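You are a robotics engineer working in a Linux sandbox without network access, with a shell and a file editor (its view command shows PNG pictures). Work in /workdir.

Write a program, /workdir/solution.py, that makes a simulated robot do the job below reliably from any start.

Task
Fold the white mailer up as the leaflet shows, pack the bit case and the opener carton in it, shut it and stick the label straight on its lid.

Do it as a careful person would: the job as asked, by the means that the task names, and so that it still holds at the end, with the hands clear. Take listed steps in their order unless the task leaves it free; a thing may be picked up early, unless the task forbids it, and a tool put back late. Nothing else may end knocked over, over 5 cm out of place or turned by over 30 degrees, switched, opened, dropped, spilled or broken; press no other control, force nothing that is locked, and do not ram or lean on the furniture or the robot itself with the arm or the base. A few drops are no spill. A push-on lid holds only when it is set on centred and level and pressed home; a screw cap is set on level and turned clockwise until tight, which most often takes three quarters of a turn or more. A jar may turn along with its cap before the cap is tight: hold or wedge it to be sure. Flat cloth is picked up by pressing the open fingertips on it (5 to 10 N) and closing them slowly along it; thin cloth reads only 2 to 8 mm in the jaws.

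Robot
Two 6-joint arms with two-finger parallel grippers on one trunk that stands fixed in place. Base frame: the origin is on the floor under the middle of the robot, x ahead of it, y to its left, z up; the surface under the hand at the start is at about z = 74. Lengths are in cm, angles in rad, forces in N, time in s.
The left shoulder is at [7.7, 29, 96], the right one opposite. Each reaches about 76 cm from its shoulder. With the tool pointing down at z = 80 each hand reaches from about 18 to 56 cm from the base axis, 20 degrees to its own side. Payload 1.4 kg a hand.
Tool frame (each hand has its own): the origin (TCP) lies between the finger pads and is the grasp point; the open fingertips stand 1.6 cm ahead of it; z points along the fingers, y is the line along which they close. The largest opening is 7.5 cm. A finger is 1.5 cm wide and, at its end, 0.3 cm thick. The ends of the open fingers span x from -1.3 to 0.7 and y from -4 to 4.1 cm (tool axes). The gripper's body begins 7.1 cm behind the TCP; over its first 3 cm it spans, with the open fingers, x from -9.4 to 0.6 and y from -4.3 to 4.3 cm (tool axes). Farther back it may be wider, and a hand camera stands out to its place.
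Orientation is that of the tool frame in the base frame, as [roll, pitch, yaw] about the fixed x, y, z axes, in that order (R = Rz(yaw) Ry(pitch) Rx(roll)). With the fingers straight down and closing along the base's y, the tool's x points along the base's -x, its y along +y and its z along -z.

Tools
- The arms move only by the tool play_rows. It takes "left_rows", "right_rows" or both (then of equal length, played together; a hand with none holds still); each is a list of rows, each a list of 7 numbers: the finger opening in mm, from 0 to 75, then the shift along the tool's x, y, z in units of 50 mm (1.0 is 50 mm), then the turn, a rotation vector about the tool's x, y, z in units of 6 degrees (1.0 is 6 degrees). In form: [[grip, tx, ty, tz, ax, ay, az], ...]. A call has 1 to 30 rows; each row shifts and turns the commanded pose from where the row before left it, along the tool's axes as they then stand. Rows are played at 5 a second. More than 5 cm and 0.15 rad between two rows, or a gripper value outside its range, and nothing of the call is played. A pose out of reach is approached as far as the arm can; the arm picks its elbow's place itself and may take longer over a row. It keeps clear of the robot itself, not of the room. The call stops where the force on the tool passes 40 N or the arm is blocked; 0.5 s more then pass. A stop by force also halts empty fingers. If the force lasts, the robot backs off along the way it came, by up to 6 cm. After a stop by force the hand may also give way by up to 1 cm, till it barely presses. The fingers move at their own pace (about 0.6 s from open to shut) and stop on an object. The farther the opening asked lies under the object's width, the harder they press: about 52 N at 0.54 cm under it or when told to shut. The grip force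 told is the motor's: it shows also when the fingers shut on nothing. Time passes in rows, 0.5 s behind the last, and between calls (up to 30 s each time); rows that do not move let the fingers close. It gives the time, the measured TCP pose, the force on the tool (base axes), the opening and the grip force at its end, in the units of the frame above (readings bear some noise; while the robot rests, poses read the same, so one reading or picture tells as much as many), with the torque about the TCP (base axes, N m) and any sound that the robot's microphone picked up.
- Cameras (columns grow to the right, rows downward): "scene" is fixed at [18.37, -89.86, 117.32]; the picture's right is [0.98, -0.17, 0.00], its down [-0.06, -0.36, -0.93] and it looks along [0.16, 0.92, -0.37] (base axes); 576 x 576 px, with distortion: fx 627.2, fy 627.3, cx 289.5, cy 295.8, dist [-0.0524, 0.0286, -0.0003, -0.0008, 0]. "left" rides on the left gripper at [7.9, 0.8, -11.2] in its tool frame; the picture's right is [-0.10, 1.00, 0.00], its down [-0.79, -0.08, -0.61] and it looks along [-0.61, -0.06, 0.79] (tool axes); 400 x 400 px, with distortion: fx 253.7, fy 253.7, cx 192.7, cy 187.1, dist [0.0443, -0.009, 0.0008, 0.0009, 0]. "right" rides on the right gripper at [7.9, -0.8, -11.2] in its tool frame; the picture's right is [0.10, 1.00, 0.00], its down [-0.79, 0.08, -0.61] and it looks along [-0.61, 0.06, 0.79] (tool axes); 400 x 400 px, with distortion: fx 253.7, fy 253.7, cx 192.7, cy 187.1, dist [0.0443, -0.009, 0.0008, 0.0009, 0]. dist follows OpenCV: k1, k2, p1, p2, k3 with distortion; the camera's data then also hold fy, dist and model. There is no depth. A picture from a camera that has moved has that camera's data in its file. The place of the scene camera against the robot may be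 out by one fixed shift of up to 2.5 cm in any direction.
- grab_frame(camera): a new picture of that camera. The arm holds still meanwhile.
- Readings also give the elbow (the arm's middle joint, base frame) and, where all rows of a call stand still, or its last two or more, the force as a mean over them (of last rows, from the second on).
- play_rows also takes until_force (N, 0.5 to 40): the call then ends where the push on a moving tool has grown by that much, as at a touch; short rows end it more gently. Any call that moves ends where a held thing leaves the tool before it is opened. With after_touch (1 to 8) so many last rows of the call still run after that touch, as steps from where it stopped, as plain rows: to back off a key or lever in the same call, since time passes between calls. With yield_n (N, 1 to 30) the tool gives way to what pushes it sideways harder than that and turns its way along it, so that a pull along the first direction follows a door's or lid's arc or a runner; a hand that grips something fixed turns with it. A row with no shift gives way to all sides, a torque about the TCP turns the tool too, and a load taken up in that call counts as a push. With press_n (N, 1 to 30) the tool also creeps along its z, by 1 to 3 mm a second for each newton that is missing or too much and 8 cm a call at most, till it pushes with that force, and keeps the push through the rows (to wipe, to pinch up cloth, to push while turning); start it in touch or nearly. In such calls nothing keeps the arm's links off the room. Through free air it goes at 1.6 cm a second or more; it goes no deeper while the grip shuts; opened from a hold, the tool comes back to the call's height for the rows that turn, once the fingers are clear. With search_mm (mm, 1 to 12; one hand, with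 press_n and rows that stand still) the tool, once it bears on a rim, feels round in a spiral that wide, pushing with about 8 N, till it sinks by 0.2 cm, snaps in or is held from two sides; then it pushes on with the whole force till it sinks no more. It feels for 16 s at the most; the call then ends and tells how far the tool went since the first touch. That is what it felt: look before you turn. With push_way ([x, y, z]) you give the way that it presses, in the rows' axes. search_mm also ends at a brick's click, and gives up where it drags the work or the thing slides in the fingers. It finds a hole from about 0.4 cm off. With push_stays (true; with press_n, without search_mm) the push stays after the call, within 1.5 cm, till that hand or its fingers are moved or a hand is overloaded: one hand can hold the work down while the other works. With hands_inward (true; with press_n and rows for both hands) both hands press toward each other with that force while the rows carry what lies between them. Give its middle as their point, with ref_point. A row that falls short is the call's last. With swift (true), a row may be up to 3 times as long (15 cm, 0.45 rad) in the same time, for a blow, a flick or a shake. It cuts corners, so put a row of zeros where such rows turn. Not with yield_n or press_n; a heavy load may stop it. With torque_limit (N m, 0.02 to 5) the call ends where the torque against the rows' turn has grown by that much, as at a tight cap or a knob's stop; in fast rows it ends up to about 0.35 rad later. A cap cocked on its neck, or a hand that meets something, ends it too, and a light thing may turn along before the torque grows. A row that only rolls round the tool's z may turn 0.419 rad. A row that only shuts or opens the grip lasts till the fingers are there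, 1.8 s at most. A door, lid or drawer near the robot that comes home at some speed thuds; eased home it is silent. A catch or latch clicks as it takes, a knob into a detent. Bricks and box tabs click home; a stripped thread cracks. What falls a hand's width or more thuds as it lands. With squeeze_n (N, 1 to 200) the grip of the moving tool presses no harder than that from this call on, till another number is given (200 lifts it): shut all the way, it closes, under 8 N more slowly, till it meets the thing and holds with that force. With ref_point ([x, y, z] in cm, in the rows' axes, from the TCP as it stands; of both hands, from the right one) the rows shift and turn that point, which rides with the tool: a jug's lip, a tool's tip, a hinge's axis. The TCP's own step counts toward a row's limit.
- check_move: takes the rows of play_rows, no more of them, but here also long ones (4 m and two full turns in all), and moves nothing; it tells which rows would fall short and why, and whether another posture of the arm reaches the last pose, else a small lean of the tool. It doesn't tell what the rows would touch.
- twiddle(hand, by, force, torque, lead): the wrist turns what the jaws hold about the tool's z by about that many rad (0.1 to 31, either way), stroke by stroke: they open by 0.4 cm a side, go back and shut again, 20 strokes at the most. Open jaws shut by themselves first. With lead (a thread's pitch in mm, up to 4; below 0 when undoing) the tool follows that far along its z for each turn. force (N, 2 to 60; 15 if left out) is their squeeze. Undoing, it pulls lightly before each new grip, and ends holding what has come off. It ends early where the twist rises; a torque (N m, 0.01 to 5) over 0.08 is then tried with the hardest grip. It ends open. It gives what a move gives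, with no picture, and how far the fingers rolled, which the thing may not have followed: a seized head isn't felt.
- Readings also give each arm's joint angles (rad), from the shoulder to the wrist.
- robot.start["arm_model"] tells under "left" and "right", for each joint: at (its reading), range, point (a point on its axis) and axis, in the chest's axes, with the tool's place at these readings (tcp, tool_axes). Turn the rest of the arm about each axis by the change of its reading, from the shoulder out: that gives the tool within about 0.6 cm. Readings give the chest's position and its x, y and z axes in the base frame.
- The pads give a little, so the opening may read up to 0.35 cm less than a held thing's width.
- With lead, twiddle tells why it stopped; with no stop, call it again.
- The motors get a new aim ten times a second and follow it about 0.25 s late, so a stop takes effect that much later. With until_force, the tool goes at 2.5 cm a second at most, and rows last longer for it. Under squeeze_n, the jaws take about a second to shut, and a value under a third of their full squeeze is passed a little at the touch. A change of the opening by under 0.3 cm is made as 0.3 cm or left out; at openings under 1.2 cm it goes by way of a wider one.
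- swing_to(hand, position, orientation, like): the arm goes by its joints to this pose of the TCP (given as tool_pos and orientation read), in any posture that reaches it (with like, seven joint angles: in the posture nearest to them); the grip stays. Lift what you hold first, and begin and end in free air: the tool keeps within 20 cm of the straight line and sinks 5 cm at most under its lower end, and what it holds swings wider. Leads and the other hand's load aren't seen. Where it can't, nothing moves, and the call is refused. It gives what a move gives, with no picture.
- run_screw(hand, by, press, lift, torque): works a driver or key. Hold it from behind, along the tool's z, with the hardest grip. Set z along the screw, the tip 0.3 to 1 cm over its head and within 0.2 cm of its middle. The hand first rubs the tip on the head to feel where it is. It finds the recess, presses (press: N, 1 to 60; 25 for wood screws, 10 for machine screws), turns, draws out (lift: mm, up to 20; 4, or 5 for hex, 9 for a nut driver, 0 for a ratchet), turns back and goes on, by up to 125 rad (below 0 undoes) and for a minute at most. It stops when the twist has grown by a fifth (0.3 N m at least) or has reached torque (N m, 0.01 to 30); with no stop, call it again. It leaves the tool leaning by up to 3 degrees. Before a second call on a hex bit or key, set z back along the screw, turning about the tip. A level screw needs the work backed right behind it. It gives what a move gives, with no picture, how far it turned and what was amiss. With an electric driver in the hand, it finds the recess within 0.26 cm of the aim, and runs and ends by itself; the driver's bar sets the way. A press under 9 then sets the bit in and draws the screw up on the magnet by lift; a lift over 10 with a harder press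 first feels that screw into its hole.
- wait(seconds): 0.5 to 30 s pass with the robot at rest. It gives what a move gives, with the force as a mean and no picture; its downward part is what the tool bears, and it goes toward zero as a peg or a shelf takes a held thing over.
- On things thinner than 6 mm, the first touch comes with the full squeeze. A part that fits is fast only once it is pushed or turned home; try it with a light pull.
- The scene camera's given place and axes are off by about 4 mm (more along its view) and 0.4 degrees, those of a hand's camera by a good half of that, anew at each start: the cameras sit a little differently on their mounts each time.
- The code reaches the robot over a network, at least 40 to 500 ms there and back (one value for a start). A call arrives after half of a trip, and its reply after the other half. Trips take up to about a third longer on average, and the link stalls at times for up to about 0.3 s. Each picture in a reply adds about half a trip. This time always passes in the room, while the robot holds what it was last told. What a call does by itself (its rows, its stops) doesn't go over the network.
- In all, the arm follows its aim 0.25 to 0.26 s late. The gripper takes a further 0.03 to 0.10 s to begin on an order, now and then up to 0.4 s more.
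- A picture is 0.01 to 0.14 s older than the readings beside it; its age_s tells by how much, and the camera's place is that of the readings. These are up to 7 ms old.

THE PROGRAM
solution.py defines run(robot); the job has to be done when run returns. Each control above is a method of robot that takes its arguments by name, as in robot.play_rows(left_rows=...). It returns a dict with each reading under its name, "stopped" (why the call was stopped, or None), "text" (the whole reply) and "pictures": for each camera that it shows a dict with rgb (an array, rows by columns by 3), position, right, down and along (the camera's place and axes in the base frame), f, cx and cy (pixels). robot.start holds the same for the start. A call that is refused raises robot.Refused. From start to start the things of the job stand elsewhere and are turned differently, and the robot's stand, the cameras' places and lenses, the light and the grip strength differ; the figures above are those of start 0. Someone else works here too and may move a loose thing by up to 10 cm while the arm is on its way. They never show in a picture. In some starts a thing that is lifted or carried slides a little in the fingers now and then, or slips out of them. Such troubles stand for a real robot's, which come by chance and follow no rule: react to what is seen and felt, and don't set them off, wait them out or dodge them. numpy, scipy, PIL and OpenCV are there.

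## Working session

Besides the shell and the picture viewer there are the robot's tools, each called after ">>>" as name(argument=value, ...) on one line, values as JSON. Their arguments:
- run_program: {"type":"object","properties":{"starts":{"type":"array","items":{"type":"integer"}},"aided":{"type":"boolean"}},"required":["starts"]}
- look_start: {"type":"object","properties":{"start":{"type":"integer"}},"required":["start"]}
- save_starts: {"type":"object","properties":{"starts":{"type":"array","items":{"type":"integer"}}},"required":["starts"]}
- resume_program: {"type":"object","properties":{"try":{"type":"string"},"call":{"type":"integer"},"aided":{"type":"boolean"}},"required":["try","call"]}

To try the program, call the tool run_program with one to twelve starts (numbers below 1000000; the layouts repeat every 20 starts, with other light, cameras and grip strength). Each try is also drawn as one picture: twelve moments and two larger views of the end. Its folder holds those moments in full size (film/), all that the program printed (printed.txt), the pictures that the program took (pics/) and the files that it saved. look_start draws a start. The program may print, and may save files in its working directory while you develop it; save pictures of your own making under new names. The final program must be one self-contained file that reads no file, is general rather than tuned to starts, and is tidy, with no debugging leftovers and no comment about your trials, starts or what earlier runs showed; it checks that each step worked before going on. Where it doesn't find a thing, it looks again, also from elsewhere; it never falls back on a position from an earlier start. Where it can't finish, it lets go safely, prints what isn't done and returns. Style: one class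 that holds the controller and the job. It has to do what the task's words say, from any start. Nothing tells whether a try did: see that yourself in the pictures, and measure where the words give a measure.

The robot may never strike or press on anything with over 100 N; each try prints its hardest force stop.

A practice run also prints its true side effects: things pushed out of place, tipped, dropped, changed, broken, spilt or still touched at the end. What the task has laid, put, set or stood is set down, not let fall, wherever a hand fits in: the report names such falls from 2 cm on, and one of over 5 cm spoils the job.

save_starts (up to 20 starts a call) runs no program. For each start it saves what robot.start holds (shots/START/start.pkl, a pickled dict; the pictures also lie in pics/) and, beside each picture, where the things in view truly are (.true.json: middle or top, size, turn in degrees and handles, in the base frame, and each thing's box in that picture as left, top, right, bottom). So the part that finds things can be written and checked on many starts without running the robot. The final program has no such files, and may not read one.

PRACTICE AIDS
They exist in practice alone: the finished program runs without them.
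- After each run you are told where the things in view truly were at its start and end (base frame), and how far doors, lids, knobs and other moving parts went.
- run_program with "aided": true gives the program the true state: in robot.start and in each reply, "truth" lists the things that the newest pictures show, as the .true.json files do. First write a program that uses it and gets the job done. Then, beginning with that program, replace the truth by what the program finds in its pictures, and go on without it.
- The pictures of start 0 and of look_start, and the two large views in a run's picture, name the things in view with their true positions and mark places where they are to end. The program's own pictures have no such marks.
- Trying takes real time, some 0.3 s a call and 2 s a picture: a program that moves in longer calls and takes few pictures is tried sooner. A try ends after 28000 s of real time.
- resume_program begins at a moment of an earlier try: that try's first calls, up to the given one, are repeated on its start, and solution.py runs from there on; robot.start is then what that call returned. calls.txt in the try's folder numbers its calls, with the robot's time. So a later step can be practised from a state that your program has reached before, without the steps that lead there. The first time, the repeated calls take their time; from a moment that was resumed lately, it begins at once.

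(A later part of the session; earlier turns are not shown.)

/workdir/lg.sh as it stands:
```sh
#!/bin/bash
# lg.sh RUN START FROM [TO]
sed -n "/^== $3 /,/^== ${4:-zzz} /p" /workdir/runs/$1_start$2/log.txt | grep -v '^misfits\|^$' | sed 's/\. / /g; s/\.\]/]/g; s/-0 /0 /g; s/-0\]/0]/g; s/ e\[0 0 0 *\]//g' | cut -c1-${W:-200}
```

```bash
cd /workdir && W=260 ./lg.sh 126 77 wings | tail -n +29 | head -150
```

```text
465 [818] back_out:1034 L[-1.3 21.6 15.1] F[0 0 -2] o7.49 | box[ 0  0  -0.4]
466 [820] back_out:1034 R[-0.2 -20.1 15.2] e[0.1 0 0.1] F[-2 -1 -1] o7.46 
467 [821] review:1898 L[-1 21 15.1] e[0 0 0.1] F[-4 -1 -1] o7.49 R[-1.1 -20.9 15 ] e[-0.1 0.1 0 ] F[3 1 0] o7.46 
470 LOOK review:1899 [39.1 8.3 7.9] tuck56 w0.10 227/328 off2.4 ERR [0.1 -0.1 0.4] Lwing-5
471 [826] swing_lid:1700 L[3.7 11.8 10.8] e[0 0.2 0 ] F[0 0 2] o5.5 R[3.7 -11.7 10.9] e[0.1 0 0.1] F[-4 0 2] o5.44 | back 88 box[0   0.1 -0.4]
472 [828] swing_lid:1701 L[3.8 6.4 10.9] e[0 0.2 0 ] F[0 2 3] o5.5 R[3.8 -6.4 10.9] e[0 -0.2 0 ] F[-3 -2 3] o5.44 | Lwing 121 Rwing 121
473 [830] swing_lid:1703 L[3.2 5.8 10.5] e[0.1 0.1 -0.1] F[2 2 0] o3.1 R[3.3 -5.9 10.6] e[0.2 -0.2 0 ] F[4 0 -2] o3.14 | Lwing 131 Rwing 130 box[0.3 0.1 0.1]
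474 [831] swing_lid:1703 L[3.5 5.2 10.7] e[0 0.1 -0.1] F[0 3 3] o2.4 R[3.6 -5.3 10.9] e[0.1 -0.2 0.1] F[-3 -1 3] o2.37 | Lwing 146 Rwing 148 box[ 0.1 -0.1  0.7]
475 [832] swing_lid:1703 L[3.9 4.9 10.8] e[0 0.2 -0.1] F[-4 2 1] o1.44 R[4 -4.8 10.9] e[0.1 -0.2 0 ] F[-3 -2 1] o1.7 | Lwing 160 Rwing 161
476 [834] swing_lid:1705 L[5.5 4.8 11.2] e[-0.1 0 0 ] F[1 0 1] o2.05 R[5.7 -4.9 11.3] e[0.2 -0.2 0.1] F[-4 -1 1] o1.98 | lid 6 Lwing 158 box[ 0.8 -0.3  0.1]
477 [836] swing_lid:1705 L[7.2 5 11.2] e[0.1 0.1 0.2] F[-3 -1 2] o2.05 R[7.4 -4.9 11.3] e[0.3 -0.1 0.3] F[-5 -1 1] o2.05 | lid -9 Lwing 161 Rwing 164 box[ 0.8 -0.2  0.1]t1
478 [838] swing_lid:1705 L[8.7 4.9 10.6] e[0.2 0.1 0.3] F[-3 -2 2] o2.05 R[9 -4.9 10.8] e[0.4 0 0.4] F[-7 0 2] o2.05 | lid -21 tuck 53 b[ 0.4 -1.6  1.6 -0.5] o[ 0.8  1.9  3.5 -0.5] box[ 0.9 -0.2  0.5]t4
479 [842] swing_lid:1706 | box[ 0.9 -0.2  0.5]t4
480 [844] swing_lid:1707 L[6.7 10.5 11.2] e[0 0.1 -0.1] F[-1 -2 0] o3.94 R[6.9 -10.4 11.2] e[0.3 0 -0.1] F[2 0 -2] o4.03 | lid -3 Lwing 95 Rwing 98 b[ 0.3 -1.5  1.2 -0.9] o[ 0.6  1.9  3.1 -1.9] box[ 2.1  0  -1 ]
481 [846] swing_lid:1709 L[6.7 11.5 16.1] e[0 0 -0.2] F[-1 -2 -1] o3.94 R[6.9 -11.5 16.2] e[0.2 -0.1 -0.1] F[3 0 -3] o4.03 
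482 [848] swing_lid:1711 L[-1.1 20.9 15 ] e[-0.1 -0.1 0 ] F[4 1 1] o7.46 R[-0.9 -21 15.1] e[0.1 0 0.1] F[1 1 0] o7.49 
485 LOOK swing_lid:1712 [40.9 8.6 7.2] lid1 tuck52 Lwing98 Rwing98 w0.11 259/369 off2.1 ERR [-0.2 -0.1 0.3] lid+4
486 [852] stand_box:1621 L[-1 21 15.1] e[0 0 0.1] F[-4 0 -2] o7.46 R[-1 -21 15.2] e[0 0 0.2] F[-4 -1 -1] o7.49 | box[ 0.2  0  -0.3]
489 LOOK stand_box:1623 [41 8.6 7.3] w0.11 255/348 off2.2 ERR [-0.1 0 0.4] lid+4
490 [856] centre_carton:1655 R[-2.7 -36.1 17.9] e[0.3 -0.1 -0.1] F[1 0 -1] o7.49 
491 [859] centre_carton:1656 L[0 -0.4 8.1] e[-0.3 0.1 0.1] F[-5 3 1] o6.56 | lid -6
493 [863] centre_carton:1661 L[0.8 -0.5 3 ] e[0.1 0 0.2] F[0 1 2] o6.56 | lid -8 box[ 0.2 0   0.1]t2
494 [866] lift:1205 L[0.8 -0.6 2.9] e[0.1 -0.1 0 ] F[2 -2 1] o4.19 | lid -11 box[ 0.2 0  -0.4]t1
495 [867] lift:1207 L[0.7 -0.4 5.5] e[-0.1 0.1 -0.4] F[0 -1 -4] o4.19 | lid -8 o[ 0.3  2.1  5.7 -1.9]
496 [868] centre_carton:1663 L[0.3 -0.4 5.7] e[0 0.1 -0.2] F[4 -2 -1] o4.19 | box[ 0.3  0.1 -0.4]
498 [871] set_down:1225 L[0.3 -1.8 2.8] e[0 0.1 0.1] F[-2 1 4] o4.19 | Rwing 82 o[-0.2  0.7  3.2  4.2] box[ 0.4  0.1 -1.5]
499 [872] set_down:1226 L[0.3 -1.7 2.8] e[0 0.1 0.1] F[0 1 2] o5.18 
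500 [873] set_down:1228 L[0.1 -1.6 9.8] e[-0.3 0.2 -0.2] F[1 0 -2] o5.18 | tuck 47 box[ 0.7 0   0.3]
501 [876] centre_carton:1665 L[-4 14 12.9] e[0 0 -0.1] F[5 -1 0] o5.18 | lid -3 tuck 49
502 [878] centre_carton:1666 L[-1 21.2 15 ] e[0 0.2 0 ] F[1 0 0] o7.49 R[-1.2 -21.1 15.1] e[-0.2 -0.1 0.1] F[-1 0 0] o7.49 
505 LOOK centre_carton:1667 [41.8 8.7 8 ] tuck49 Rwing102 w0.11 240/360 off0.8 ERR [0 0 0.4] lid+4 Rwing+21
506 [882] swing_lid:1700 L[5.2 11.8 11.2] e[0 -0.1 -0.1] F[-4 -1 2] o5.47 R[5.2 -11.9 11.3] e[0 0 0.1] F[0 0 2] o5.5 | box[ 0   0  -0.4]
507 [884] swing_lid:1701 L[5.5 6.4 11.3] e[0.1 -0.1 0.1] F[2 2 -1] o5.47 R[5.3 -6.7 11.3] e[-0.1 -0.1 0 ] F[-3 -2 1] o5.5 | Lwing 125 Rwing 121
508 [886] swing_lid:1703 L[5 6 11.2] e[0.1 0.1 -0.1] F[3 2 -2] o3.39 R[4.8 -6 11 ] e[0 -0.1 -0.2] F[4 0 -2] o3.39 | lid 0 Lwing 131 Rwing 130 box[ 0.5  0.2 -1.1]
509 [887] swing_lid:1703 L[5.4 5.3 11.3] e[0.1 0.1 0 ] F[-3 2 2] o2.69 R[5.4 -5.4 11.3] e[0.1 -0.2 0 ] F[-3 -3 1] o2.72 | Lwing 145 Rwing 147 box[ 0.4 -0.1 -0.7]
510 [888] swing_lid:1703 L[5.7 4.9 11.2] e[0 0.1 0 ] F[-3 1 2] o1.89 R[5.7 -4.9 11.3] e[0 -0.1 0 ] F[-4 -2 1] o2.08 | Lwing 158 Rwing 160
511 [890] swing_lid:1705 L[4.3 4.7 11 ] e[0.1 0.1 0 ] F[3 3 -2] o1.7 R[4.3 -4.7 10.8] e[0.1 -0.1 -0.2] F[4 -2 -1] o1.66 | lid 13 box[ 0.3 -0.3 -0.7]
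512 [892] swing_lid:1705 L[3.2 4.6 10.4] e[0.2 0 0.1] F[1 1 -1] o1.41 R[3.1 -4.7 10.3] e[0.2 -0.1 -0.1] F[1 -1 -3] o1.41 | lid 28 Lwing 161 Rwing 164
513 [893] swing_lid:1705 L[2 4.5 9.7] e[0 -0.1 0.2] F[1 1 3] o1.44 R[2.1 -4.7 9.5] e[0.1 -0.1 0 ] F[1 -1 3] o1.38 | lid 40
514 [898] swing_lid:1706 
515 [900] swing_lid:1707 L[2.8 9.9 10.3] e[0.1 -0.1 0 ] F[-3 -1 2] o4.03 R[2.7 -10.1 10.2] e[0 -0.1 -0.1] F[-1 1 -2] o4.0 | lid 16 Lwing 96 Rwing 98
516 [902] swing_lid:1709 L[2.7 10.9 15.3] e[0 -0.1 -0.1] F[1 -1 -2] o4.03 R[2.8 -11.1 15.1] e[0.1 -0.1 -0.2] F[0 2 -3] o4.0 
517 [905] swing_lid:1711 L[-0.9 21 14.9] e[0.1 0 -0.1] F[1 1 -2] o7.49 R[-1 -20.9 15.1] e[0 0.1 0.1] F[4 1 0] o7.49 
520 LOOK swing_lid:1712 [42 8.4 7.2] back90 Lwing86 w0.11 212/291 off1.2 ERR [-0.1 0 0.3] Lwing-10
!!!! FAIL fold the wings the opener carton has slid under a wing ['fold_wings:1726']
522 [909] back_out:1034 L[-1.4 21.3 15 ] F[0 0 -1] o7.49 | box[ 0.1 0  -0.3]
523 [911] back_out:1039 L[-2.5 24.2 21.4] e[0.1 0.1 0.2] F[-2 0 -2] o7.49 
524 [912] back_out:1034 R[-0.9 -20.6 15.1] F[2 0 0] o7.49 
525 [913] review:1898 L[-1 20.9 15.1] e[0 -0.1 0.1] F[0 0 1] o7.49 R[-1.1 -21 15 ] e[-0.1 0 0 ] F[2 1 1] o7.49 
528 LOOK review:1899 [42.1 8.3 7.2] w0.11 220/299 off1.2 ERR [0 -0.1 0.3] Lwing-11
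529 [918] swing_lid:1700 L[3 11.8 10.6] e[-0.1 0.2 -0.2] F[-3 -2 1] o5.5 R[3.2 -11.7 10.8] e[0.1 -0.1 0 ] F[-3 0 2] o5.5 | back 91
530 [920] swing_lid:1701 L[3.1 6.3 10.8] e[-0.2 0.1 -0.1] F[2 2 -1] o5.5 R[3.3 -6.5 11 ] e[0 -0.3 0.1] F[-1 -2 2] o5.5 | Lwing 120 Rwing 120
531 [922] swing_lid:1703 L[2.6 5.8 10.4] e[0 0.2 -0.2] F[2 2 -2] o3.1 R[2.7 -6 10.6] e[0.1 -0.3 0 ] F[2 -1 1] o3.1 | Lwing 130 Rwing 130
532 [923] swing_lid:1703 L[2.9 5.1 10.6] e[-0.2 0.1 -0.2] F[-2 3 2] o2.3 R[3.1 -5.3 10.8] e[0.1 -0.2 0 ] F[-5 -2 1] o2.3 | Lwing 146 Rwing 148 box[ 0.1 -0.1  0.8]
533 [924] swing_lid:1703 L[3.2 4.7 10.7] e[-0.2 0.1 -0.1] F[-3 2 0] o1.63 R[3.4 -4.9 10.9] e[0 -0.2 0 ] F[-1 -1 0] o1.66 | Lwing 158 Rwing 160
534 [926] swing_lid:1705 L[4.9 4.8 11.1] e[-0.2 0 -0.1] F[-2 0 1] o2.05 R[5 -4.8 11.3] e[-0.1 0 0 ] F[-3 -1 0] o1.98 | lid 4 Rwing 162 box[ 0.6 -0.1 -0.3]
535 [928] swing_lid:1705 L[6.6 4.7 11.1] e[-0.1 -0.2 0.1] F[2 0 2] o2.05 R[6.8 -4.9 11.3] e[0.1 -0.1 0.2] F[-6 -1 1] o2.02 | lid -10 Lwing 163 Rwing 164 box[ 0.8 -0.1 -0.3]t1
536 [930] swing_lid:1705 L[8 4.7 10.5] e[-0.1 -0.1 0.2] F[-5 -1 2] o2.05 R[8.2 -4.9 10.6] e[0.1 -0.1 0.2] F[-8 -1 1] o1.95 | lid -18 Rwing 166 b[ 0.3 -1.6  1.7 -1.6] o[0   0.6  3.6  4.4] box[ 1  -0.1  0.4]t5
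537 [935] swing_lid:1706 | Rwing 163 box[ 1  -0.1  0.4]t6
538 [937] swing_lid:1707 L[6.2 10.4 11.1] e[-0.1 0 -0.2] F[-3 -2 1] o4.06 R[6.1 -10.5 11.1] e[-0.2 0 -0.2] F[5 0 -1] o3.97 | lid -3 Lwing 98 Rwing 98 b[ 0.3 -1.5  1.2 -1.5] o[-0.1  0.5  3.1  4.5] box[ 2.2  0.2 -0.7]
539 [939] swing_lid:1709 L[6.1 11.5 15.9] e[-0.2 0.1 -0.4] F[1 -1 -2] o4.06 R[6.2 -11.5 16 ] e[-0.1 -0.1 -0.3] F[1 1 -3] o3.97 
540 [941] swing_lid:1711 L[-1.2 20.9 15.1] e[-0.2 -0.1 0.1] F[2 0 1] o7.49 R[-0.8 -20.9 15.3] e[0.2 0.1 0.3] F[5 0 0] o7.46 
543 LOOK swing_lid:1712 [44.1 8.9 7.1] lid2 Rwing99 w0.12 265/367 off0.8 ERR [-0.2 0.1 0.5] lid+5
544 [945] stand_box:1621 L[-0.9 20.8 15.2] e[0.1 -0.2 0.2] F[-1 -1 0] o7.49 R[-1.1 -21 15.1] e[-0.1 0 0.1] F[-4 -1 0] o7.46 | box[ 0.2 -0.1 -0.5]
547 LOOK stand_box:1623 [44.3 8.8 7.1] w0.10 255/353 off0.9 ERR [0 0 0.6] lid+5
548 [951] hold_by_side:1585 L[-0.8 9.3 8 ] e[0.2 0.3 0 ] F[0 1 3] o3.49 | lid -8 tuck 87 box[ 0.5 -0.4 -2.6]t2
549 [952] hold_by_side:1586 L[0.2 8.4 3.8] e[1.2 -0.6 0.8] F[-1 1 7] o3.49 | front 88 back 89 lid 2 tuck 116 box[  2.2  -0.7 -10 ]
550 [953] hold_by_side:1587 L[0.2 8.5 3.7] e[1.2 -0.5 0.7] F[1 -1 6] o0.9 | front 85 tuck 64 b[ -1.4  -2    1.4 -10.6] o[-1.4  0.3  3.2 -5.6] box[ 3.5 -0.3  0.5]t1
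551 [954] hold_by_side:1593 L[-0.1 8.6 3.9] e[0.9 -0.4 0.3] F[0 2 1] o0.9 | box[ 3.1 -0.1  0.3]t1
552 [957] hold_by_side:1595 L[0 8.7 3.5] e[1 -0.3 0.5] F[-2 0 23] o0.86 | box[ 3.3 -0.1  0.3]
553 [958] stand_box:1626 L[0.2 8.7 3.7] e[1.2 -0.3 0.7] F[-3 0 6] o0.86 
554 [960] stand_box:1627 L[0.3 8.8 3.8] F[-1 0 1] o3.46  !! out of reach left hand out of reach, approached as far as the arm can: row 1 (row 1: the arm can't take that pose from this posture; short by 0
555 [961] stand_box:1628 L[-2.2 9.4 9.9] e[-1.2 0.4 -1.1] F[1 0 -2] o3.46 
556 [965] stand_box:1629 L[-1.5 21 14.7] e[-0.5 0 -0.3] F[-2 0 -2] o7.46 R[-1.1 -21.1 14.7] e[-0.1 -0.1 -0.3] F[5 1 0] o7.46 
559 LOOK stand_box:1630 [42.1 9.4 7.3] back86 lid5 tuck63 w0.12 233/328 off0.5 ERR [-0.1 0.1 0.4] front+4 lid+5
560 [969] swing_lid:1700 L[4.7 11.9 11 ] e[-0.2 0 -0.2] F[0 0 2] o5.47 R[5 -11.9 11.3] e[0 0 0.1] F[2 0 0] o5.47 | box[ 0.1 -0.1 -0.4]
561 [972] swing_lid:1701 L[4.9 6.5 11.1] e[-0.2 0 -0.1] F[3 2 0] o5.47 R[5 -6.7 11.4] e[-0.1 -0.2 0.1] F[-5 -1 3] o5.47 | Lwing 118 Rwing 120
562 [973] swing_lid:1703 L[4.4 5.9 11 ] e[-0.1 0.1 -0.2] F[4 0 -3] o3.36 R[4.5 -6 11.2] e[0 -0.2 0 ] F[1 -1 1] o3.36 | Lwing 129 Rwing 132
563 [975] swing_lid:1703 L[4.8 5.2 11 ] e[-0.2 0 -0.2] F[2 3 0] o2.4 R[5.1 -5.4 11.3] e[0.1 -0.3 0.1] F[-4 -3 2] o2.59 | Lwing 149 Rwing 151
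564 [976] swing_lid:1703 L[5.1 4.8 11 ] e[-0.2 0.1 -0.2] F[-5 1 2] o1.82 R[5.4 -5 11.3] e[0 -0.3 0.1] F[-4 -3 1] o1.98 | Lwing 159 Rwing 160 box[ 0.2 -0.1  0.7]
565 [978] swing_lid:1705 L[3.7 4.7 10.6] e[-0.4 0 -0.3] F[2 1 -3] o1.73 R[4.3 -4.9 10.9] e[0.2 -0.3 -0.1] F[4 -1 -1] o1.6 | lid 16 Lwing 157 Rwing 164 box[ 0.2 -0.3  1.8]
566 [979] swing_lid:1705 L[2.7 4.6 10.2] e[-0.2 0 -0.1] F[3 2 0] o1.44 R[3.1 -4.8 10.3] e[0.2 -0.2 0 ] F[2 -1 0] o1.5 | lid 28 Lwing 160 b[ -1.6  -2.1   1.3 -12.1]
567 [981] swing_lid:1705 L[1.9 4.5 9.5] e[-0.1 -0.1 0 ] F[1 2 3] o1.47 R[2.2 -4.8 9.6] e[0.1 -0.2 0.1] F[0 -2 2] o1.5 | lid 41 box[0  -0.2  1.4]
568 [986] swing_lid:1706 
569 [988] swing_lid:1707 L[2.6 10 10.2] e[-0.2 0 -0.1] F[0 1 -1] o4.06 R[2.9 -10.2 10.3] e[0.1 -0.2 0 ] F[0 0 -1] o4.0 | Lwing 98 Rwing 98 box[ 0.2 -0.2  1.4]
570 [990] swing_lid:1709 L[2.4 11.1 14.9] e[-0.3 0 -0.4] F[0 -1 -2] o4.06 R[2.9 -11.1 15.3] e[0.1 0 -0.1] F[0 1 -2] o4.0 
571 [993] swing_lid:1711 L[-1 20.9 15.1] e[0 -0.1 0.1] F[5 1 0] o7.46 R[-1 -21 15.2] e[0 0 0.2] F[-2 -1 -1] o7.49 
574 LOOK swing_lid:1712 [42.2 9.2 8.9] Lwing99 Rwing98 w0.11 236/315 off0.7 ERR [-0.2 0 0.2] front+4 lid-22
== shut call 574
575 [999] lower_lid:1732 L[5.3 1.1 14.7] e[-0.2 -0.1 -0.1] F[1 1 -1] o0.0 R[1 -5.1 19.2] e[-0.2 0.1 0 ] F[-7 -2 -2] o0.0 | lid 16 box[ 0.2  0  -0.2]
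576 [1002] lower_lid:1735 R[-1.8 -1 15.2] e[0.1 0.2 0.1] F[5 1 3] o0.0 | lid 35
577 [1004] lower_lid:1737 L[1.3 1.2 13.2] e[0.2 0 0.1] F[4 -1 0] o0.0 
578 [1006] lower_lid:1738 L[0.3 1.2 12.2] e[0.4 0 0.2] F[4 -1 0] o0.0 R[-3 -1 13.9] e[0 0.2 -0.1] F[4 2 1] o0.0 | lid 46
579 [1010] lower_lid:1740 L[0.3 1.1 12.2] e[0.5 -0.1 0.1] F[3 -1 0] o0.0 R[-4 -1.2 9.6] e[-0.5 0 -0.1] F[-7 -2 3] o0.0 | tuck 112
580 [1011] lower_lid:1744 L[0.1 1.1 12 ] e[0.5 -0.1 0.3] F[4 0 2] o0.0 R[-4 -1.2 9.1] e[-0.4 0 -0.1] F[-2 0 3] o0.0 | lid 48
581 [1013] lower_lid:1744 L[-0.5 1.1 11.3] e[0.4 -0.1 0.1] F[5 0 2] o0.0 R[-4.2 -1.4 8.3] e[-0.4 -0.2 -0.3] F[-2 1 2] o0.0 | lid 54
582 [1014] lower_lid:1744 L[-0.9 1.1 10.8] e[0.3 -0.1 0.2] F[2 0 2] o0.0 R[-4.2 -1.4 7.8] e[-0.2 -0.2 -0.2] F[2 1 0] o0.0 | lid 59
583 [1015] lower_lid:1744 L[-1.3 1 10.3] e[0.2 -0.2 0.2] F[2 0 4] o0.0 R[-4.5 -1.4 7.5] e[-0.2 -0.2 -0.3] F[0 1 -2] o0.0 | lid 63 tuck 108
584 [1016] lower_lid:1744 L[-2 1.2 9.7] e[-0.3 0 0 ] F[-2 1 3] o0.0 R[-4.8 -1.3 7.4] e[-0.1 -0.1 -0.3] F[1 2 -2] o0.0 | lid 70 tuck 100 box[ 0.4 0   0.1]
585 [1019] lower_lid:1746 R[-6.9 -7.7 12.5] e[1.1 0.3 0.5] F[3 2 -1] o0.0 | back 90
586 [1022] shut:1756 L[-1.2 0.5 7.5] e[1.2 -0.7 0.5] F[3 1 17] o0.0 | lid 78 tuck 97
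587 [1029] shut:1757 | Rwing 100 b[ -1.8  -1.8   1.2 -12.8] o[-1.7  0.4  3.1 -7.8]
588 [1032] shut:1759 L[0.2 1.5 12.4] e[-0.7 0.3 -0.6] F[-4 0 1] o0.0 
589 [1035] shut:1761 L[-1.8 21.3 15 ] e[-0.8 0.3 0 ] F[4 -1 1] o7.49 R[-0.3 -20.8 15.7] e[0.7 0.2 0.7] F[-5 -1 -2] o7.49 
592 LOOK shut:1762 [42.4 9.4 9.8] lid80 w0.07 269/351 ERR [-0.1 0.1 0 ] front+4 tuck-11 Lwing-8 Rwing-11
!!!! FAIL shut the lid the lid does not shut ['shut:1763']
594 [1038] back_out:1034 L[-2 21.2 15 ] e[-0.3 0.1 0 ] F[2 0 0] o7.49 | box[ 0.1 -0.2 0 ]
595 [1040] back_out:1039 L[-2.8 24.2 21.1] e[-0.3 0.3 -0.2] F[0 0 -2] o7.49 
596 [1041] back_out:1034 R[-0.7 -20.9 15.9] e[0.2 0 0.1] F[0 0 -1] o7.49 
597 [1043] review:1898 L[-1.2 21 15 ] e[-0.2 0 0 ] F[4 1 0] o7.49 R[-0.7 -21 15.3] e[0.3 0 0.3] F[-1 -1 -1] o7.49 
600 LOOK review:1899 [42.4 9.2 9.7] w0.07 260/335 ERR [-0.1 0 -0.1] front+4 tuck-11 Lwing-8 Rwing-11
601 [1048] shut:1755 L[-1 1.1 11.1] e[0 -0.1 0.1] F[3 -1 0] o0.0 | box[ 0.1 0   0.1]
602 [1051] shut:1756 L[-0.6 0.5 7.6] e[1.8 -0.7 0.5] F[2 1 15] o0.0 
603 [1058] shut:1757 | Rwing 102
604 [1062] shut:1759 L[0.9 1 13.1] e[0 -0.2 0.2] F[-3 0 -1] o0.0 
605 [1064] shut:1761 L[-1 20.7 15 ] e[0 -0.3 0 ] F[3 -1 -1] o7.49 R[-1 -21 15] F[2 1 1] o7.49 
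608 LOOK shut:1762 [42.4 9.3 9.8] lid81 w0.07 261/350 ERR [-0.1 0.1 0.1] front+4 tuck-11 Lwing-8 Rwing-12
!!!! FAIL shut the lid the lid does not shut ['shut:1763']
610 [1068] back_out:1034 L[-1 20.6 14.9] F[-1 0 -1] o7.49 
611 [1069] back_out:1039 L[-2.1 23.6 21.2] e[0 0.2 -0.1] F[1 -2 -2] o7.49 
612 [1070] back_out:1034 R[-1.1 -21.1 15 ] F[4 1 0] o7.49 
613 [1072] review:1898 L[-0.9 20.9 15.3] e[0.1 -0.1 0.3] F[0 0 2] o7.49 R[-1 -21.1 15.2] e[0 -0.1 0.2] F[-5 0 -1] o7.49 
616 LOOK review:1899 [42.4 9.2 9.7] w0.06 280/352 ERR [-0.1 0 -0.1] front+4 tuck-10 Lwing-8 Rwing-12
617 [1077] shut:1755 L[-1.1 1.3 10.9] e[-0.1 0.1 -0.1] F[4 -2 0] o0.0 
618 [1081] shut:1756 L[-0.5 0.5 7.5] e[1.9 -0.7 0.5] F[1 0 15] o0.0 
619 [1088] shut:1757 | Rwing 104 b[ -2   -1.4   1.2 -11.8]
620 [1091] shut:1759 L[1.1 1.1 12.9] e[0.1 -0.1 0 ] F[-4 1 0] o0.0 
621 [1093] shut:1761 L[-0.9 20.8 15 ] e[0.1 -0.2 0 ] F[4 -1 0] o7.49 R[-1.1 -21.1 14.9] e[-0.1 -0.1 -0.1] F[0 1 -1] o7.49 
624 LOOK shut:1762 [42.4 9.2 9.8] lid81 w0.07 252/342 ERR [-0.1 0 0 ] front+4 tuck-11 Lwing-8 Rwing-14
!!!! FAIL shut the lid the lid does not shut ['shut:1763']
626 [1097] back_out:1034 L[-1 20.8 15 ] F[3 0 0] o7.49 | o[-1.9  0.7  3.1 -6.8]
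627 [1099] back_out:1039 L[-2.2 23.7 21.3] e[-0.2 0.1 0 ] F[0 0 -2] o7.49 
628 [1100] back_out:1034 R[-1.3 -21.2 14.8] e[-0.1 -0.1 -0.1] F[3 1 1] o7.49 
629 [1101] back_out:1039 R[-2.2 -24 21.1] e[-0.1 -0.1 -0.2] F[0 1 -1] o7.49 
630 [1103] review:1898 L[-1 20.8 15.3] e[0 -0.2 0.3] F[0 1 2] o7.49 R[-1.1 -20.8 15.3] e[-0.1 0.2 0.3] F[1 0 2] o7.49 
633 LOOK review:1899 [42.3 9.3 9.7] w0.07 280/352 ERR [-0.2 0 0 ] front+4 tuck-10 Lwing-8 Rwing-14
634 [1108] shut:1755 L[-1.1 1.4 10.7] e[-0.1 0.2 -0.3] F[5 -2 -1] o0.0 
635 [1112] shut:1756 L[-0.6 0.5 7.5] e[1.8 -0.7 0.4] F[2 0 15] o0.0 
636 [1118] shut:1757 | lid 80 Lwing 95 Rwing 108 b[ -2   -1.1   1.2 -10.8]
637 [1122] shut:1759 L[1 1.1 12.9] e[0.1 -0.1 0 ] F[0 -1 0] o0.0 | Rwing 98
638 [1124] shut:1761 L[-0.9 20.7 14.9] e[0.1 -0.3 -0.1] F[3 -1 0] o7.46 R[-0.9 -21 14.9] e[0.1 0 -0.1] F[4 0 1] o7.49 
641 LOOK shut:1762 [42.4 9.3 9.8] lid82 w0.07 256/349 ERR [-0.1 0.1 0.1] front+4 tuck-10 Lwing-4 Rwing-8
!!!! FAIL shut the lid the lid does not shut ['shut:1763']
643 [1128] back_out:1034 L[-1 20.6 14.8] e[-0.1 0 -0.1] F[4 -1 1] o7.46 
644 [1130] back_out:1039 L[-2 23.5 21.3] e[0 0 0.1] F[-4 0 -3] o7.46 
645 [1131] back_out:1034 R[-1.1 -21 14.9] e[0 0.1 0 ] F[-1 0 -1] o7.49 
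646 [1132] back_out:1039 R[-2 -23.8 21.2] e[0.1 0 0 ] F[-3 -1 -3] o7.49 
647 [1134] review:1898 L[-1.2 21 15.1] e[-0.2 0 0.1] F[1 2 2] o7.46 R[-1.1 -20.9 15.3] e[-0.1 0.1 0.3] F[0 0 2] o7.49 
650 LOOK review:1899 [42.3 9.4 9.9] w0.07 250/347 ERR [-0.2 0.2 0.1] front+4 tuck-10 Lwing-4 Rwing-8
651 [1139] shut:1755 L[-1.3 1.4 10.9] e[-0.3 0.2 0 ] F[3 -1 0] o0.0 | box[ 0.2 -0.2 -0.1]
```

```bash
cd /workdir/tmp && cat cart.py | head -40; python3 cart.py '12[0-6]_*' 2>&1 | cut -c1-220 | tail -70
```

```text
import sys; sys.path.insert(0,'/workdir/dev')
import pickle,glob,re,numpy as np
from job import *
np.set_printoptions(suppress=True,precision=1,linewidth=220)
pat=sys.argv[1] if len(sys.argv)>1 else '12[34]'
for d in sorted(glob.glob(f'/workdir/runs/{pat}_start*')):
    log=open(d+'/log.txt').read()
    if '== wings' not in log: continue
    L=log[log.index('== carton'):log.index('== peel') if '== peel' in log else None].split('\n')
    out=[]; cur=None
    for l in L:
        m=re.search(r' o\[(.*?)\]',l)
        if m: cur=np.array(m[1].split(),float)
        f=re.match(r'found opener carton \[(.*?)\] error (.*?\])',l)
        if f: out.append('found err'+f[2]+' yaw'+f[1].split()[2])
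        t=re.search(r' L\[(.*?)\]',l)
        if m and re.search(r' (pack|set_down):',l) and t: out.append('%s %.1f(tip %s)'%(l.split()[2][:3],cur[1],t[1].split()[1]))
        if 'LOOK' in l and cur is not None:
            o=re.search(r'off(-?\d\.\d)',l); e=re.search(r'ERR \[(.*?)\]',l)[1].split()
            out.append('|%s %.1f seen %s e%s'%(l.split()[2][:5],cur[1],o[1] if o else '-',e[1]))
    print(d[-7:],' '.join(out)[:330])
```

```bash
cd /workdir && cat src/1_geometry.py
```

```text
"""Fold a roll-end mailer, pack it, shut it and label it, with two arms.

Lengths are in cm and angles in degrees; joint angles and rotation vectors are in rad.
A frame is (x, y, yaw) on the table top. The box frame lies under the middle of the mailer's floor,
with X towards the lid and Y to the left.
A way is a fingertip pose: (position, tool axes) or (position, tool axes, force to exert).
"""
import contextlib
import itertools

import cv2
import numpy as np
from scipy.ndimage import map_coordinates
from scipy.optimize import least_squares
from scipy.spatial.transform import Rotation

LEFT, RIGHT = HANDS = ('left', 'right')
SIDE = {LEFT: 1, RIGHT: -1}
OTHER = {LEFT: RIGHT, RIGHT: LEFT}
TABLE = 74.0
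ORIGIN = np.zeros(3)
EX, EY, EZ = np.eye(3)


# ---------------------------------------------------------------- rotations and frames

def vec(*values):
    return np.array(values, float)


def sin(angle):
    return np.sin(np.radians(angle))


def cos(angle):
    return np.cos(np.radians(angle))


def rotation(vector):
    return cv2.Rodrigues(np.array(vector, float))[0]


def rotation_vector(matrix):
    return Rotation.from_matrix(matrix).as_rotvec()


def rot_x(angle):
    return rotation(EX * np.radians(angle))


def rot_y(angle):
    return rotation(EY * np.radians(angle))


def rot_z(angle):
    return rotation(EZ * np.radians(angle))


def wrap(angle, period=360):
    return (angle + period / 2) % period - period / 2


def to_base(frame, points):
    return np.asarray(points, float) @ rot_z(frame[2]).T + (frame[0], frame[1], TABLE)


def to_frame(frame, points):
    return (np.asarray(points, float) - (frame[0], frame[1], TABLE)) @ rot_z(frame[2])


def way_to_base(frame, way):
    turn = rot_z(frame[2])
    return to_base(frame, way[0]), turn @ way[1], turn @ (way[2] if len(way) > 2 else ORIGIN)


def blend(a, b, part):
    """The pose, with its force if it has one, that lies the given part of the way from a to b."""
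    axes = a[1] @ rotation(part * rotation_vector(a[1].T @ b[1]))
    return (a[0] + part * (b[0] - a[0]), axes, *(f + part * (g - f) for f, g in zip(a[2:], b[2:])))


def gap(a, b):
    """Distance and turn (rad) between two poses."""
    return np.linalg.norm(b[0] - a[0]), np.linalg.norm(rotation_vector(a[1].T @ b[1]))


# ---------------------------------------------------------------- the arms

DOWN = np.diag([-1.0, 1.0, -1.0])
TIP = vec(0, 0, 1.6)
WRIST_TO_TCP = vec(4.405, 0, 16.63)
JOINT_RANGE = np.array([[-2.583, 3.019], [-1.536, 2.059], [0.035, 3.054],
                        [-1.536, 1.536], [0.035, 3.107], [-2.059, 2.059]])
JOINT_STIFFNESS = vec(200, 300, 250, 30, 15, 15)    # N m / rad
LINK_MASS = vec(1.4, 1.0, 0.45, 0.4, 0.6)           # kg
JOINT_SAG = vec(0, 0.0007, 0.0006, 0.009, 0.014, 0.002)     # rad / N m, unseen by the motors
# The shift by which an arm makes up for the zero errors of its three wrist joints: fixed part, then per rad.
WRIST_TRIM = np.array([[0.5, 23, -4.6, -0.6], [-0.4, 0.6, -13.2, 4], [0.1, -3.4, 1.1, 0.6]])
# Spread of an arm's errors: joint zeros, camera shift and turn, sag per N m, base shift and turn.
ERROR_SPREAD = np.r_[np.radians([0.5, 0.5, 0.5, 3.5, 2, 2.5]), [0.2] * 3, [0.003] * 3,
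                     [0.0005] * 3, [0.004] * 3, [0.35] * 3, [0.006] * 3]


def shoulder(hand):
    return vec(6, 30 * SIDE[hand], 96)


def forward(hand, q):
    """TCP, tool axes, and a point and the direction of each joint's axis."""
    side = SIDE[hand]
    swing = rotation(-side * q[0] * EZ)
    upper = swing @ rotation(q[1] * EY)
    lower = swing @ rotation((q[1] + q[2] - np.pi / 2) * EY)
    link = swing @ rotation((q[1] + q[2] + q[3] - np.pi) * EY)
    wrist = link @ rotation(side * (q[4] - np.pi / 2) * EX)
    axes = wrist @ rotation(side * q[5] * EZ) @ DOWN
    points = np.cumsum([shoulder(hand), 2 * swing[:, 0], 26.4 * upper[:, 2], lower @ (24.5, 0, 6),
                        -7.4 * link[:, 2], ORIGIN], axis=0)
    directions = np.array([-side * EZ, *[swing[:, 1]] * 3, side * link[:, 0], side * wrist[:, 2]])
    return points[5] + axes @ WRIST_TO_TCP, axes, points, directions


def inverse(hand, tcp, axes):
    """Joint angles for a pose, and how far they stay from the nearest limit (negative: out of reach)."""
    side = SIDE[hand]
    wrist = tcp - axes @ WRIST_TO_TCP - shoulder(hand)
    swing = np.arctan2(wrist[1], wrist[0])
    m = rotation(-swing * EZ) @ axes @ DOWN
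    pitch = np.arctan2(m[0, 2], m[2, 2])
    out = np.hypot(wrist[0], wrist[1]) - 2 + 7.4 * np.sin(pitch)
    up = wrist[2] + 7.4 * np.cos(pitch)
    upper, lower = 26.4, np.hypot(24.5, 6)
    stretch = (out ** 2 + up ** 2 - upper ** 2 - lower ** 2) / (2 * upper * lower)
    bend = np.arccos(np.clip(stretch, -1, 1))
    lift = np.arctan2(out, up) - np.arctan2(lower * np.sin(bend), upper + lower * np.cos(bend))
    elbow = bend - np.arctan2(24.5, 6) + np.pi / 2
    q = vec(-side * swing, lift, elbow, pitch - lift - elbow + np.pi,
            np.pi / 2 - side * np.arcsin(np.clip(m[1, 2], -1, 1)), side * np.arctan2(m[1, 0], m[1, 1]))
    slack = min((q - JOINT_RANGE[:, 0]).min(), (JOINT_RANGE[:, 1] - q).min(), bend - 0.25 - max(stretch - 1, 0))
    return q, slack


def trunk_gap(tcp, axes):
    """How far the hand's camera and wrist stay from the robot's own foot."""
    points = tcp + np.array([(7.9, 0, -11.2), (-4.4, 0, -16.6), (-4.4, 0, -21)]) @ axes.T
    return np.maximum(points[:, 0] - 16, points[:, 2] - 86.5).min() - 3


def gravity_torques(hand, q):
    _, axes, points, directions = forward(hand, q)
    centres = np.vstack([(points[1:4] + points[2:5]) / 2, points[4] + [axes @ (0, 0, 2), axes @ (0.5, 0, 9)]])
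    levers = np.cross(centres[None] - points[:, None], -0.0981 * EZ)
    carried = np.arange(1, 6)[None] >= np.arange(6)[:, None]
    return (np.einsum('jlk,jk->jl', levers, directions) * carried) @ LINK_MASS


def true_pose(hand, q, torques, errors):
    """Where the TCP really is at these joint readings."""
    tcp, axes, points, _ = forward(hand, q + errors[:6] + (JOINT_SAG + errors[12:18]) * torques)
    trim = WRIST_TRIM @ np.r_[1, errors[3:6]] * (1, SIDE[hand], 1)
    stretch = (points[3] - points[1]) / 51.7
    tcp = tcp - stretch * 0.027 * trim[0] ** 2 / max(1 - stretch @ stretch, 0.05)    # the trim fails at full reach
    pivot, lean = vec(35, 0, TABLE), rotation(errors[21:24] + (0.0065 * SIDE[hand], -0.017, 0))
    return lean @ (tcp - pivot) + pivot + trim + errors[18:21], lean @ axes


# ---------------------------------------------------------------- the mailer

CARD = 0.26
FLOOR_X, WALL, LID = 5.4, 6.32, 10.43
LID_TOP = WALL + CARD / 2
SIZES = {'bit case': vec(10, 4.8, 1.9), 'opener carton': vec(12.8, 4.2, 1.8), 'label': vec(8, 5.8, 0)}
LEVELS = {'bit case': CARD, 'opener carton': CARD + SIZES['bit case'][2]}    # the carton lies on the case
PACKING_PLACE = vec(0.3, -0.5, 0)
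LABEL_HEIGHT = 7.5
LABEL_PLACE = vec(0, -1.75, LID_TOP)


def mailer_panels():
    """For each panel of the flat blank: its parent, a point and the direction of its crease, its outline."""
    def whole(half):
        return np.array(half + [(x, -y) for x, y in half[::-1]])

    panels = {
        'floor': (None, None, None, whole([(-5.4, 9.33), (5.4, 9.33)])),
        'front': ('floor', vec(-5.4, 0, 0), EY, whole([(-11.6, 9), (-5.4, 9)])),
        'back': ('floor', vec(5.4, 0, 0), -EY, whole([(5.4, 9), (11.72, 9)])),
        'lid': ('back', vec(11.72, 0, 0), -EY, whole([(11.72, 8.15), (22.15, 8.15)])),
        'tuck': ('lid', vec(22.15, 0, 0), -EY,
                 whole([(22.15, 7.75), (25.6, 7.75), (26.7, 7.45), (27.55, 6.6), (27.85, 5.5)]))}
    flaps = {
        'front ear': ('front', [(-11.45, 9), (-11.35, 11.3), (-9.95, 13.75), (-6.1, 13.75), (-5.75, 13.4),
                                (-5.75, 9)]),
        'back ear': ('back', [(5.75, 9), (5.75, 13.4), (6.1, 13.75), (9.95, 13.75), (11.4, 11.4), (11.55, 9)]),
        'wing': ('lid', [(12.05, 8.15), (12.05, 9), (12.35, 9.9), (13.1, 11), (14.4, 12.2), (16.5, 13.5),
                         (19.6, 13.5), (21.55, 8.15)]),
        'outer': ('floor', [(-5.55, 9.33), (-5.55, 15.65), (5.55, 15.65), (5.55, 9.33)]),
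        'top': ('{} outer', [(-5.2, 15.65), (-5.2, 16.32), (5.2, 16.32), (5.2, 15.65)]),
        'inner': ('{} top', [(-5.2, 16.32), (-4.85, 22.25), (4.85, 22.25), (5.2, 16.32)])}
    for hand, side in SIDE.items():
        for name, (parent, outline) in flaps.items():
            panels[f'{hand} {name}'] = (parent.format(hand), vec(0, side * outline[0][1], 0), side * EX,
                                        np.array(outline)[::side] * (1, side))
    return panels


PANELS = mailer_panels()


def panel_poses(folds):
    """For each panel, the turn and shift that take it from the flat blank to the given folds."""
    poses = {'floor': (np.eye(3), ORIGIN)}
    for name, (parent, point, direction, _) in PANELS.items():
        if parent:
            turn, shift = poses[parent]
            fold, crease = rotation(direction * np.radians(folds.get(name, 0))), point + EZ * CARD / 2
            poses[name] = turn @ fold, turn @ (crease - fold @ crease) + shift
    return poses


# ---------------------------------------------------------------- ways round the mailer

def tool(yaw=0, pitch=0, roll=0):
    """Fingers down, then rolled towards +y, pitched towards +x and turned about the vertical."""
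    return rot_z(yaw) @ rot_y(-pitch) @ rot_x(roll) @ DOWN


def sided(hand, point, yaw=0, pitch=0, roll=0):
    """A way that is given for the left hand, mirrored if it is for the right."""
    side = SIDE[hand]
    return vec(*point) * (1, side, 1), tool(side * yaw, pitch, side * roll)


def shifted(way, x=0, y=0, z=0):
    return (way[0] + vec(x, y, z), *way[1:])


def pushing(way, force):
    return way[0], way[1], -force * EZ


def by_finger(way, finger, grip):
    """The way that puts the inner face of one finger (+1 or -1 along the tool's y) at this way's point."""
    return (way[0] - way[1][:, 1] * finger * grip / 20, *way[1:])


def slope(angle):
    """Direction that rises from +X by this angle; slope(angle + 90) is a panel's inside."""
    return vec(cos(angle), 0, sin(angle))


def lid_crease(back):
    return vec(FLOOR_X, 0, CARD / 2) + WALL * slope(back)


def wing_reach(wing):
    """The y to which a fingertip on the table fits under the left wing, when that stands at this angle."""
    return 8.15 + max(0.55 / np.tan(np.radians(max(wing, 14))), 1)


def lid_lift(angle, grip=75, wing=None):
    """The left hand's lower finger under the lid, or its wing if given; the lid rises in line with the back wall."""
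    radius, y, pitch, tilt = (np.interp(angle, [0, 15, 30, 45, 60, 75], values) for values in (
        [11.6, 11.5, 11.5, 11.8, 12.3, 12.5], [7, 7, 7, 6.8, 6.6, 6.5],
        [112, 105, 92, 78, 60, 45], [-22, -18, -14, -10, -4, 0]))
    if wing is not None:
        radius, y, tilt = 11.6, wing_reach(wing), -22
    point = vec(FLOOR_X, y, CARD / 2) + radius * slope(angle)
    return by_finger((point, rot_y(90 - angle) @ tool(-90, pitch) @ rot_x(tilt)), 1, grip)


def lid_pinch(back, lid, force=0):
    """The left hand's pinch on the lid; both angles are taken from the table."""
    return pushing((lid_crease(back) + 6.2 * slope(lid) + 6.5 * EY, rot_y(90 - lid) @ tool(-90, 45)), force)


def back_push(angle, force=0, off=0.5):
    """The right fingertips on the outside of the back wall."""
    point = vec(FLOOR_X, -2.5, CARD / 2) + 5.2 * slope(angle) - off * slope(angle + 90)
    return point, tool(90, 22, 12) if off < 2 else tool(80, 30, 10), force * vec(-0.25, 0, -0.97)


def front_push(angle, force=0, radius=5.0):
    """The right fingertips on the outside of the front wall."""
    point = vec(-FLOOR_X, -5.5, CARD / 2) + radius * slope(180 - angle) + 0.5 * slope(270 - angle)
    axes = tool(90, np.interp(angle, [25, 110], [25, 32]), np.interp(angle, [25, 80, 150], [-36, -20, -10]))
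    return point, axes, force * vec(0.28, 0, -0.96)


def front_pinch(angle, force=0, radius=3.2, pitch=35, y=-4.5):
    """The right hand's pinch on the front wall."""
    point = vec(-FLOOR_X, y, CARD / 2) + radius * slope(180 - angle)
    return pushing((point, rot_y(angle - 90) @ tool(90, pitch)), force)


def side_pinch(hand, z=3.0, force=0, y=9.0, roll=0):
    """A pinch from above on the hand's own double side wall."""
    return pushing((vec(-1, SIDE[hand] * y, z), rot_x(SIDE[hand] * roll) @ tool(0, 33)), force)


def ear_point(hand, wall, angle, upright):
    """A point just outside the end of an ear of the 'front' or 'back' wall."""
    ear = f'{hand} {wall} ear'
    turn, shift = panel_poses({wall: upright, ear: angle})[ear]
    return turn @ (7.4 if wall == 'back' else -7.4, SIDE[hand] * 12.6, -0.6) + shift


def flap_push(hand, y, z, roll, pitch=0, grip=0):
    """The finger farther from the box under or against the long side flap."""
    side = SIDE[hand]
    return by_finger((vec(-1, side * y, z), rot_x(side * roll) @ tool(0, pitch)), side, grip)


def palm_press(hand, z, force=0):
    """The fingers slant down on both sides of the side wall, so that the palm between them meets its top."""
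    return pushing((vec(3, SIDE[hand] * 9, z), tool(0, 44)), force)


def astride(hand, inner, outer):
    """The way and the grip that put the fingertips at these (y, z) on both sides of a side wall."""
    span, middle = np.subtract(outer, inner), np.add(inner, outer) / 2
    roll = np.degrees(np.arctan2(span[1], span[0]))
    return side_pinch(hand, middle[1], y=middle[0], roll=roll), 10 * np.hypot(*span)


def tuck_pinch(back, lid, tuck, radius=2.2, y=-3.5):
    """The right hand's pinch on the tuck flap."""
    point = lid_crease(back) + LID * slope(lid) + radius * slope(lid + tuck) + y * EY
    return point, rot_y(90 - lid - tuck) @ tool(90, 46)


def wing_pinch(hand, back, lid, wing, depth=1.8, aside=0, along=5.3):
    """A pinch on the hand's own lid wing."""
    side = SIDE[hand]
    point = lid_crease(back) + along * slope(lid) + depth * sin(wing) * slope(lid + 90)
    point[1] = side * (8.15 + aside + depth * cos(wing))
    return point, rot_y(-lid) @ rot_x(side * (wing - 90)) @ tool(0, -3)


def wing_clamp(hand, back, lid, y, over, grip=None):
    """The way and the grip with one finger behind the lid and one on its wing, `over` above the lid."""
    side, skew = SIDE[hand], np.interp(lid, [80, 115], [12, 0])
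    if grip is None:
        grip = 10 * ((8.15 - y) * sin(skew) + (over + 0.2) * cos(skew))
    finger = lid_crease(back) + 4.8 * slope(lid) + over * slope(lid + 90) + side * y * EY
    across = cos(skew) * slope(lid + 90) - side * sin(skew) * EY
    return (finger - grip / 20 * across, rot_y(90 - lid) @ rot_z(side * skew) @ tool(-90 * side, 73)), grip


def lid_push(back, lid, force=0, off=0.6):
    """The left fingertips on the outside of the lid."""
    point = lid_crease(back) + 8 * slope(lid) - off * slope(lid + 90) + 1.2 * EY
    return pushing((point, tool(-90, 45)), force)


def tuck_push(back, lid, tuck, radius=3.8):
    """The right fingertips on the outside of the tuck flap."""
    angle = lid + tuck
    off = np.interp(angle, [180, 250], [0.6, 0.45])
    point = lid_crease(back) + LID * slope(lid) + radius * slope(angle) - off * slope(angle + 90) - 1.2 * EY
    return point, rot_y(-np.interp(angle, [190, 240], [0, 15])) @ tool(90, 45)


def lid_touch(hand, x, y=0, z=0, force=0):
    """The fingertips on the shut lid, this far from the middle of the label's place."""
    return pushing((LABEL_PLACE + (x, y, z + 0.4), tool(-90 * SIDE[hand], 46)), force)


def label_axes(droop, skew):
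    """Fingers along +X, closing up and down, then turned by skew and pointed down by droop."""
    return rot_y(droop) @ rot_z(skew) @ np.array([EY, EZ, EX]).T


def label_way(droop, hold, height):
    """The way, this high over the lid, that puts the label's far end in its place; hold is the grip's frame on it."""
    end = SIZES['label'][0] / 2
    x = end - np.sqrt((end - hold[0]) ** 2 - min(height, (end - hold[0]) * sin(droop)) ** 2)
    return LABEL_PLACE + (x, hold[1], height), label_axes(droop, hold[2])
```

```bash
cd /workdir/tmp && python3 cart.py '12[0-6]' 2>&1 | cut -c1-330 | tail -70
```

```text
start10 found err[0.26, 0.15] yaw0.
start13 found err[0.43, 0.0] yaw0.
_start9 found err[0.28, -0.07] yaw-0.6
Traceback (most recent call last):
  File "/workdir/tmp/cart.py", line 9, in <module>
    L=log[log.index('== carton'):log.index('== peel') if '== peel' in log else None].split('\n')
          ~~~~~~~~~^^^^^^^^^^^^^
ValueError: substring not found
```

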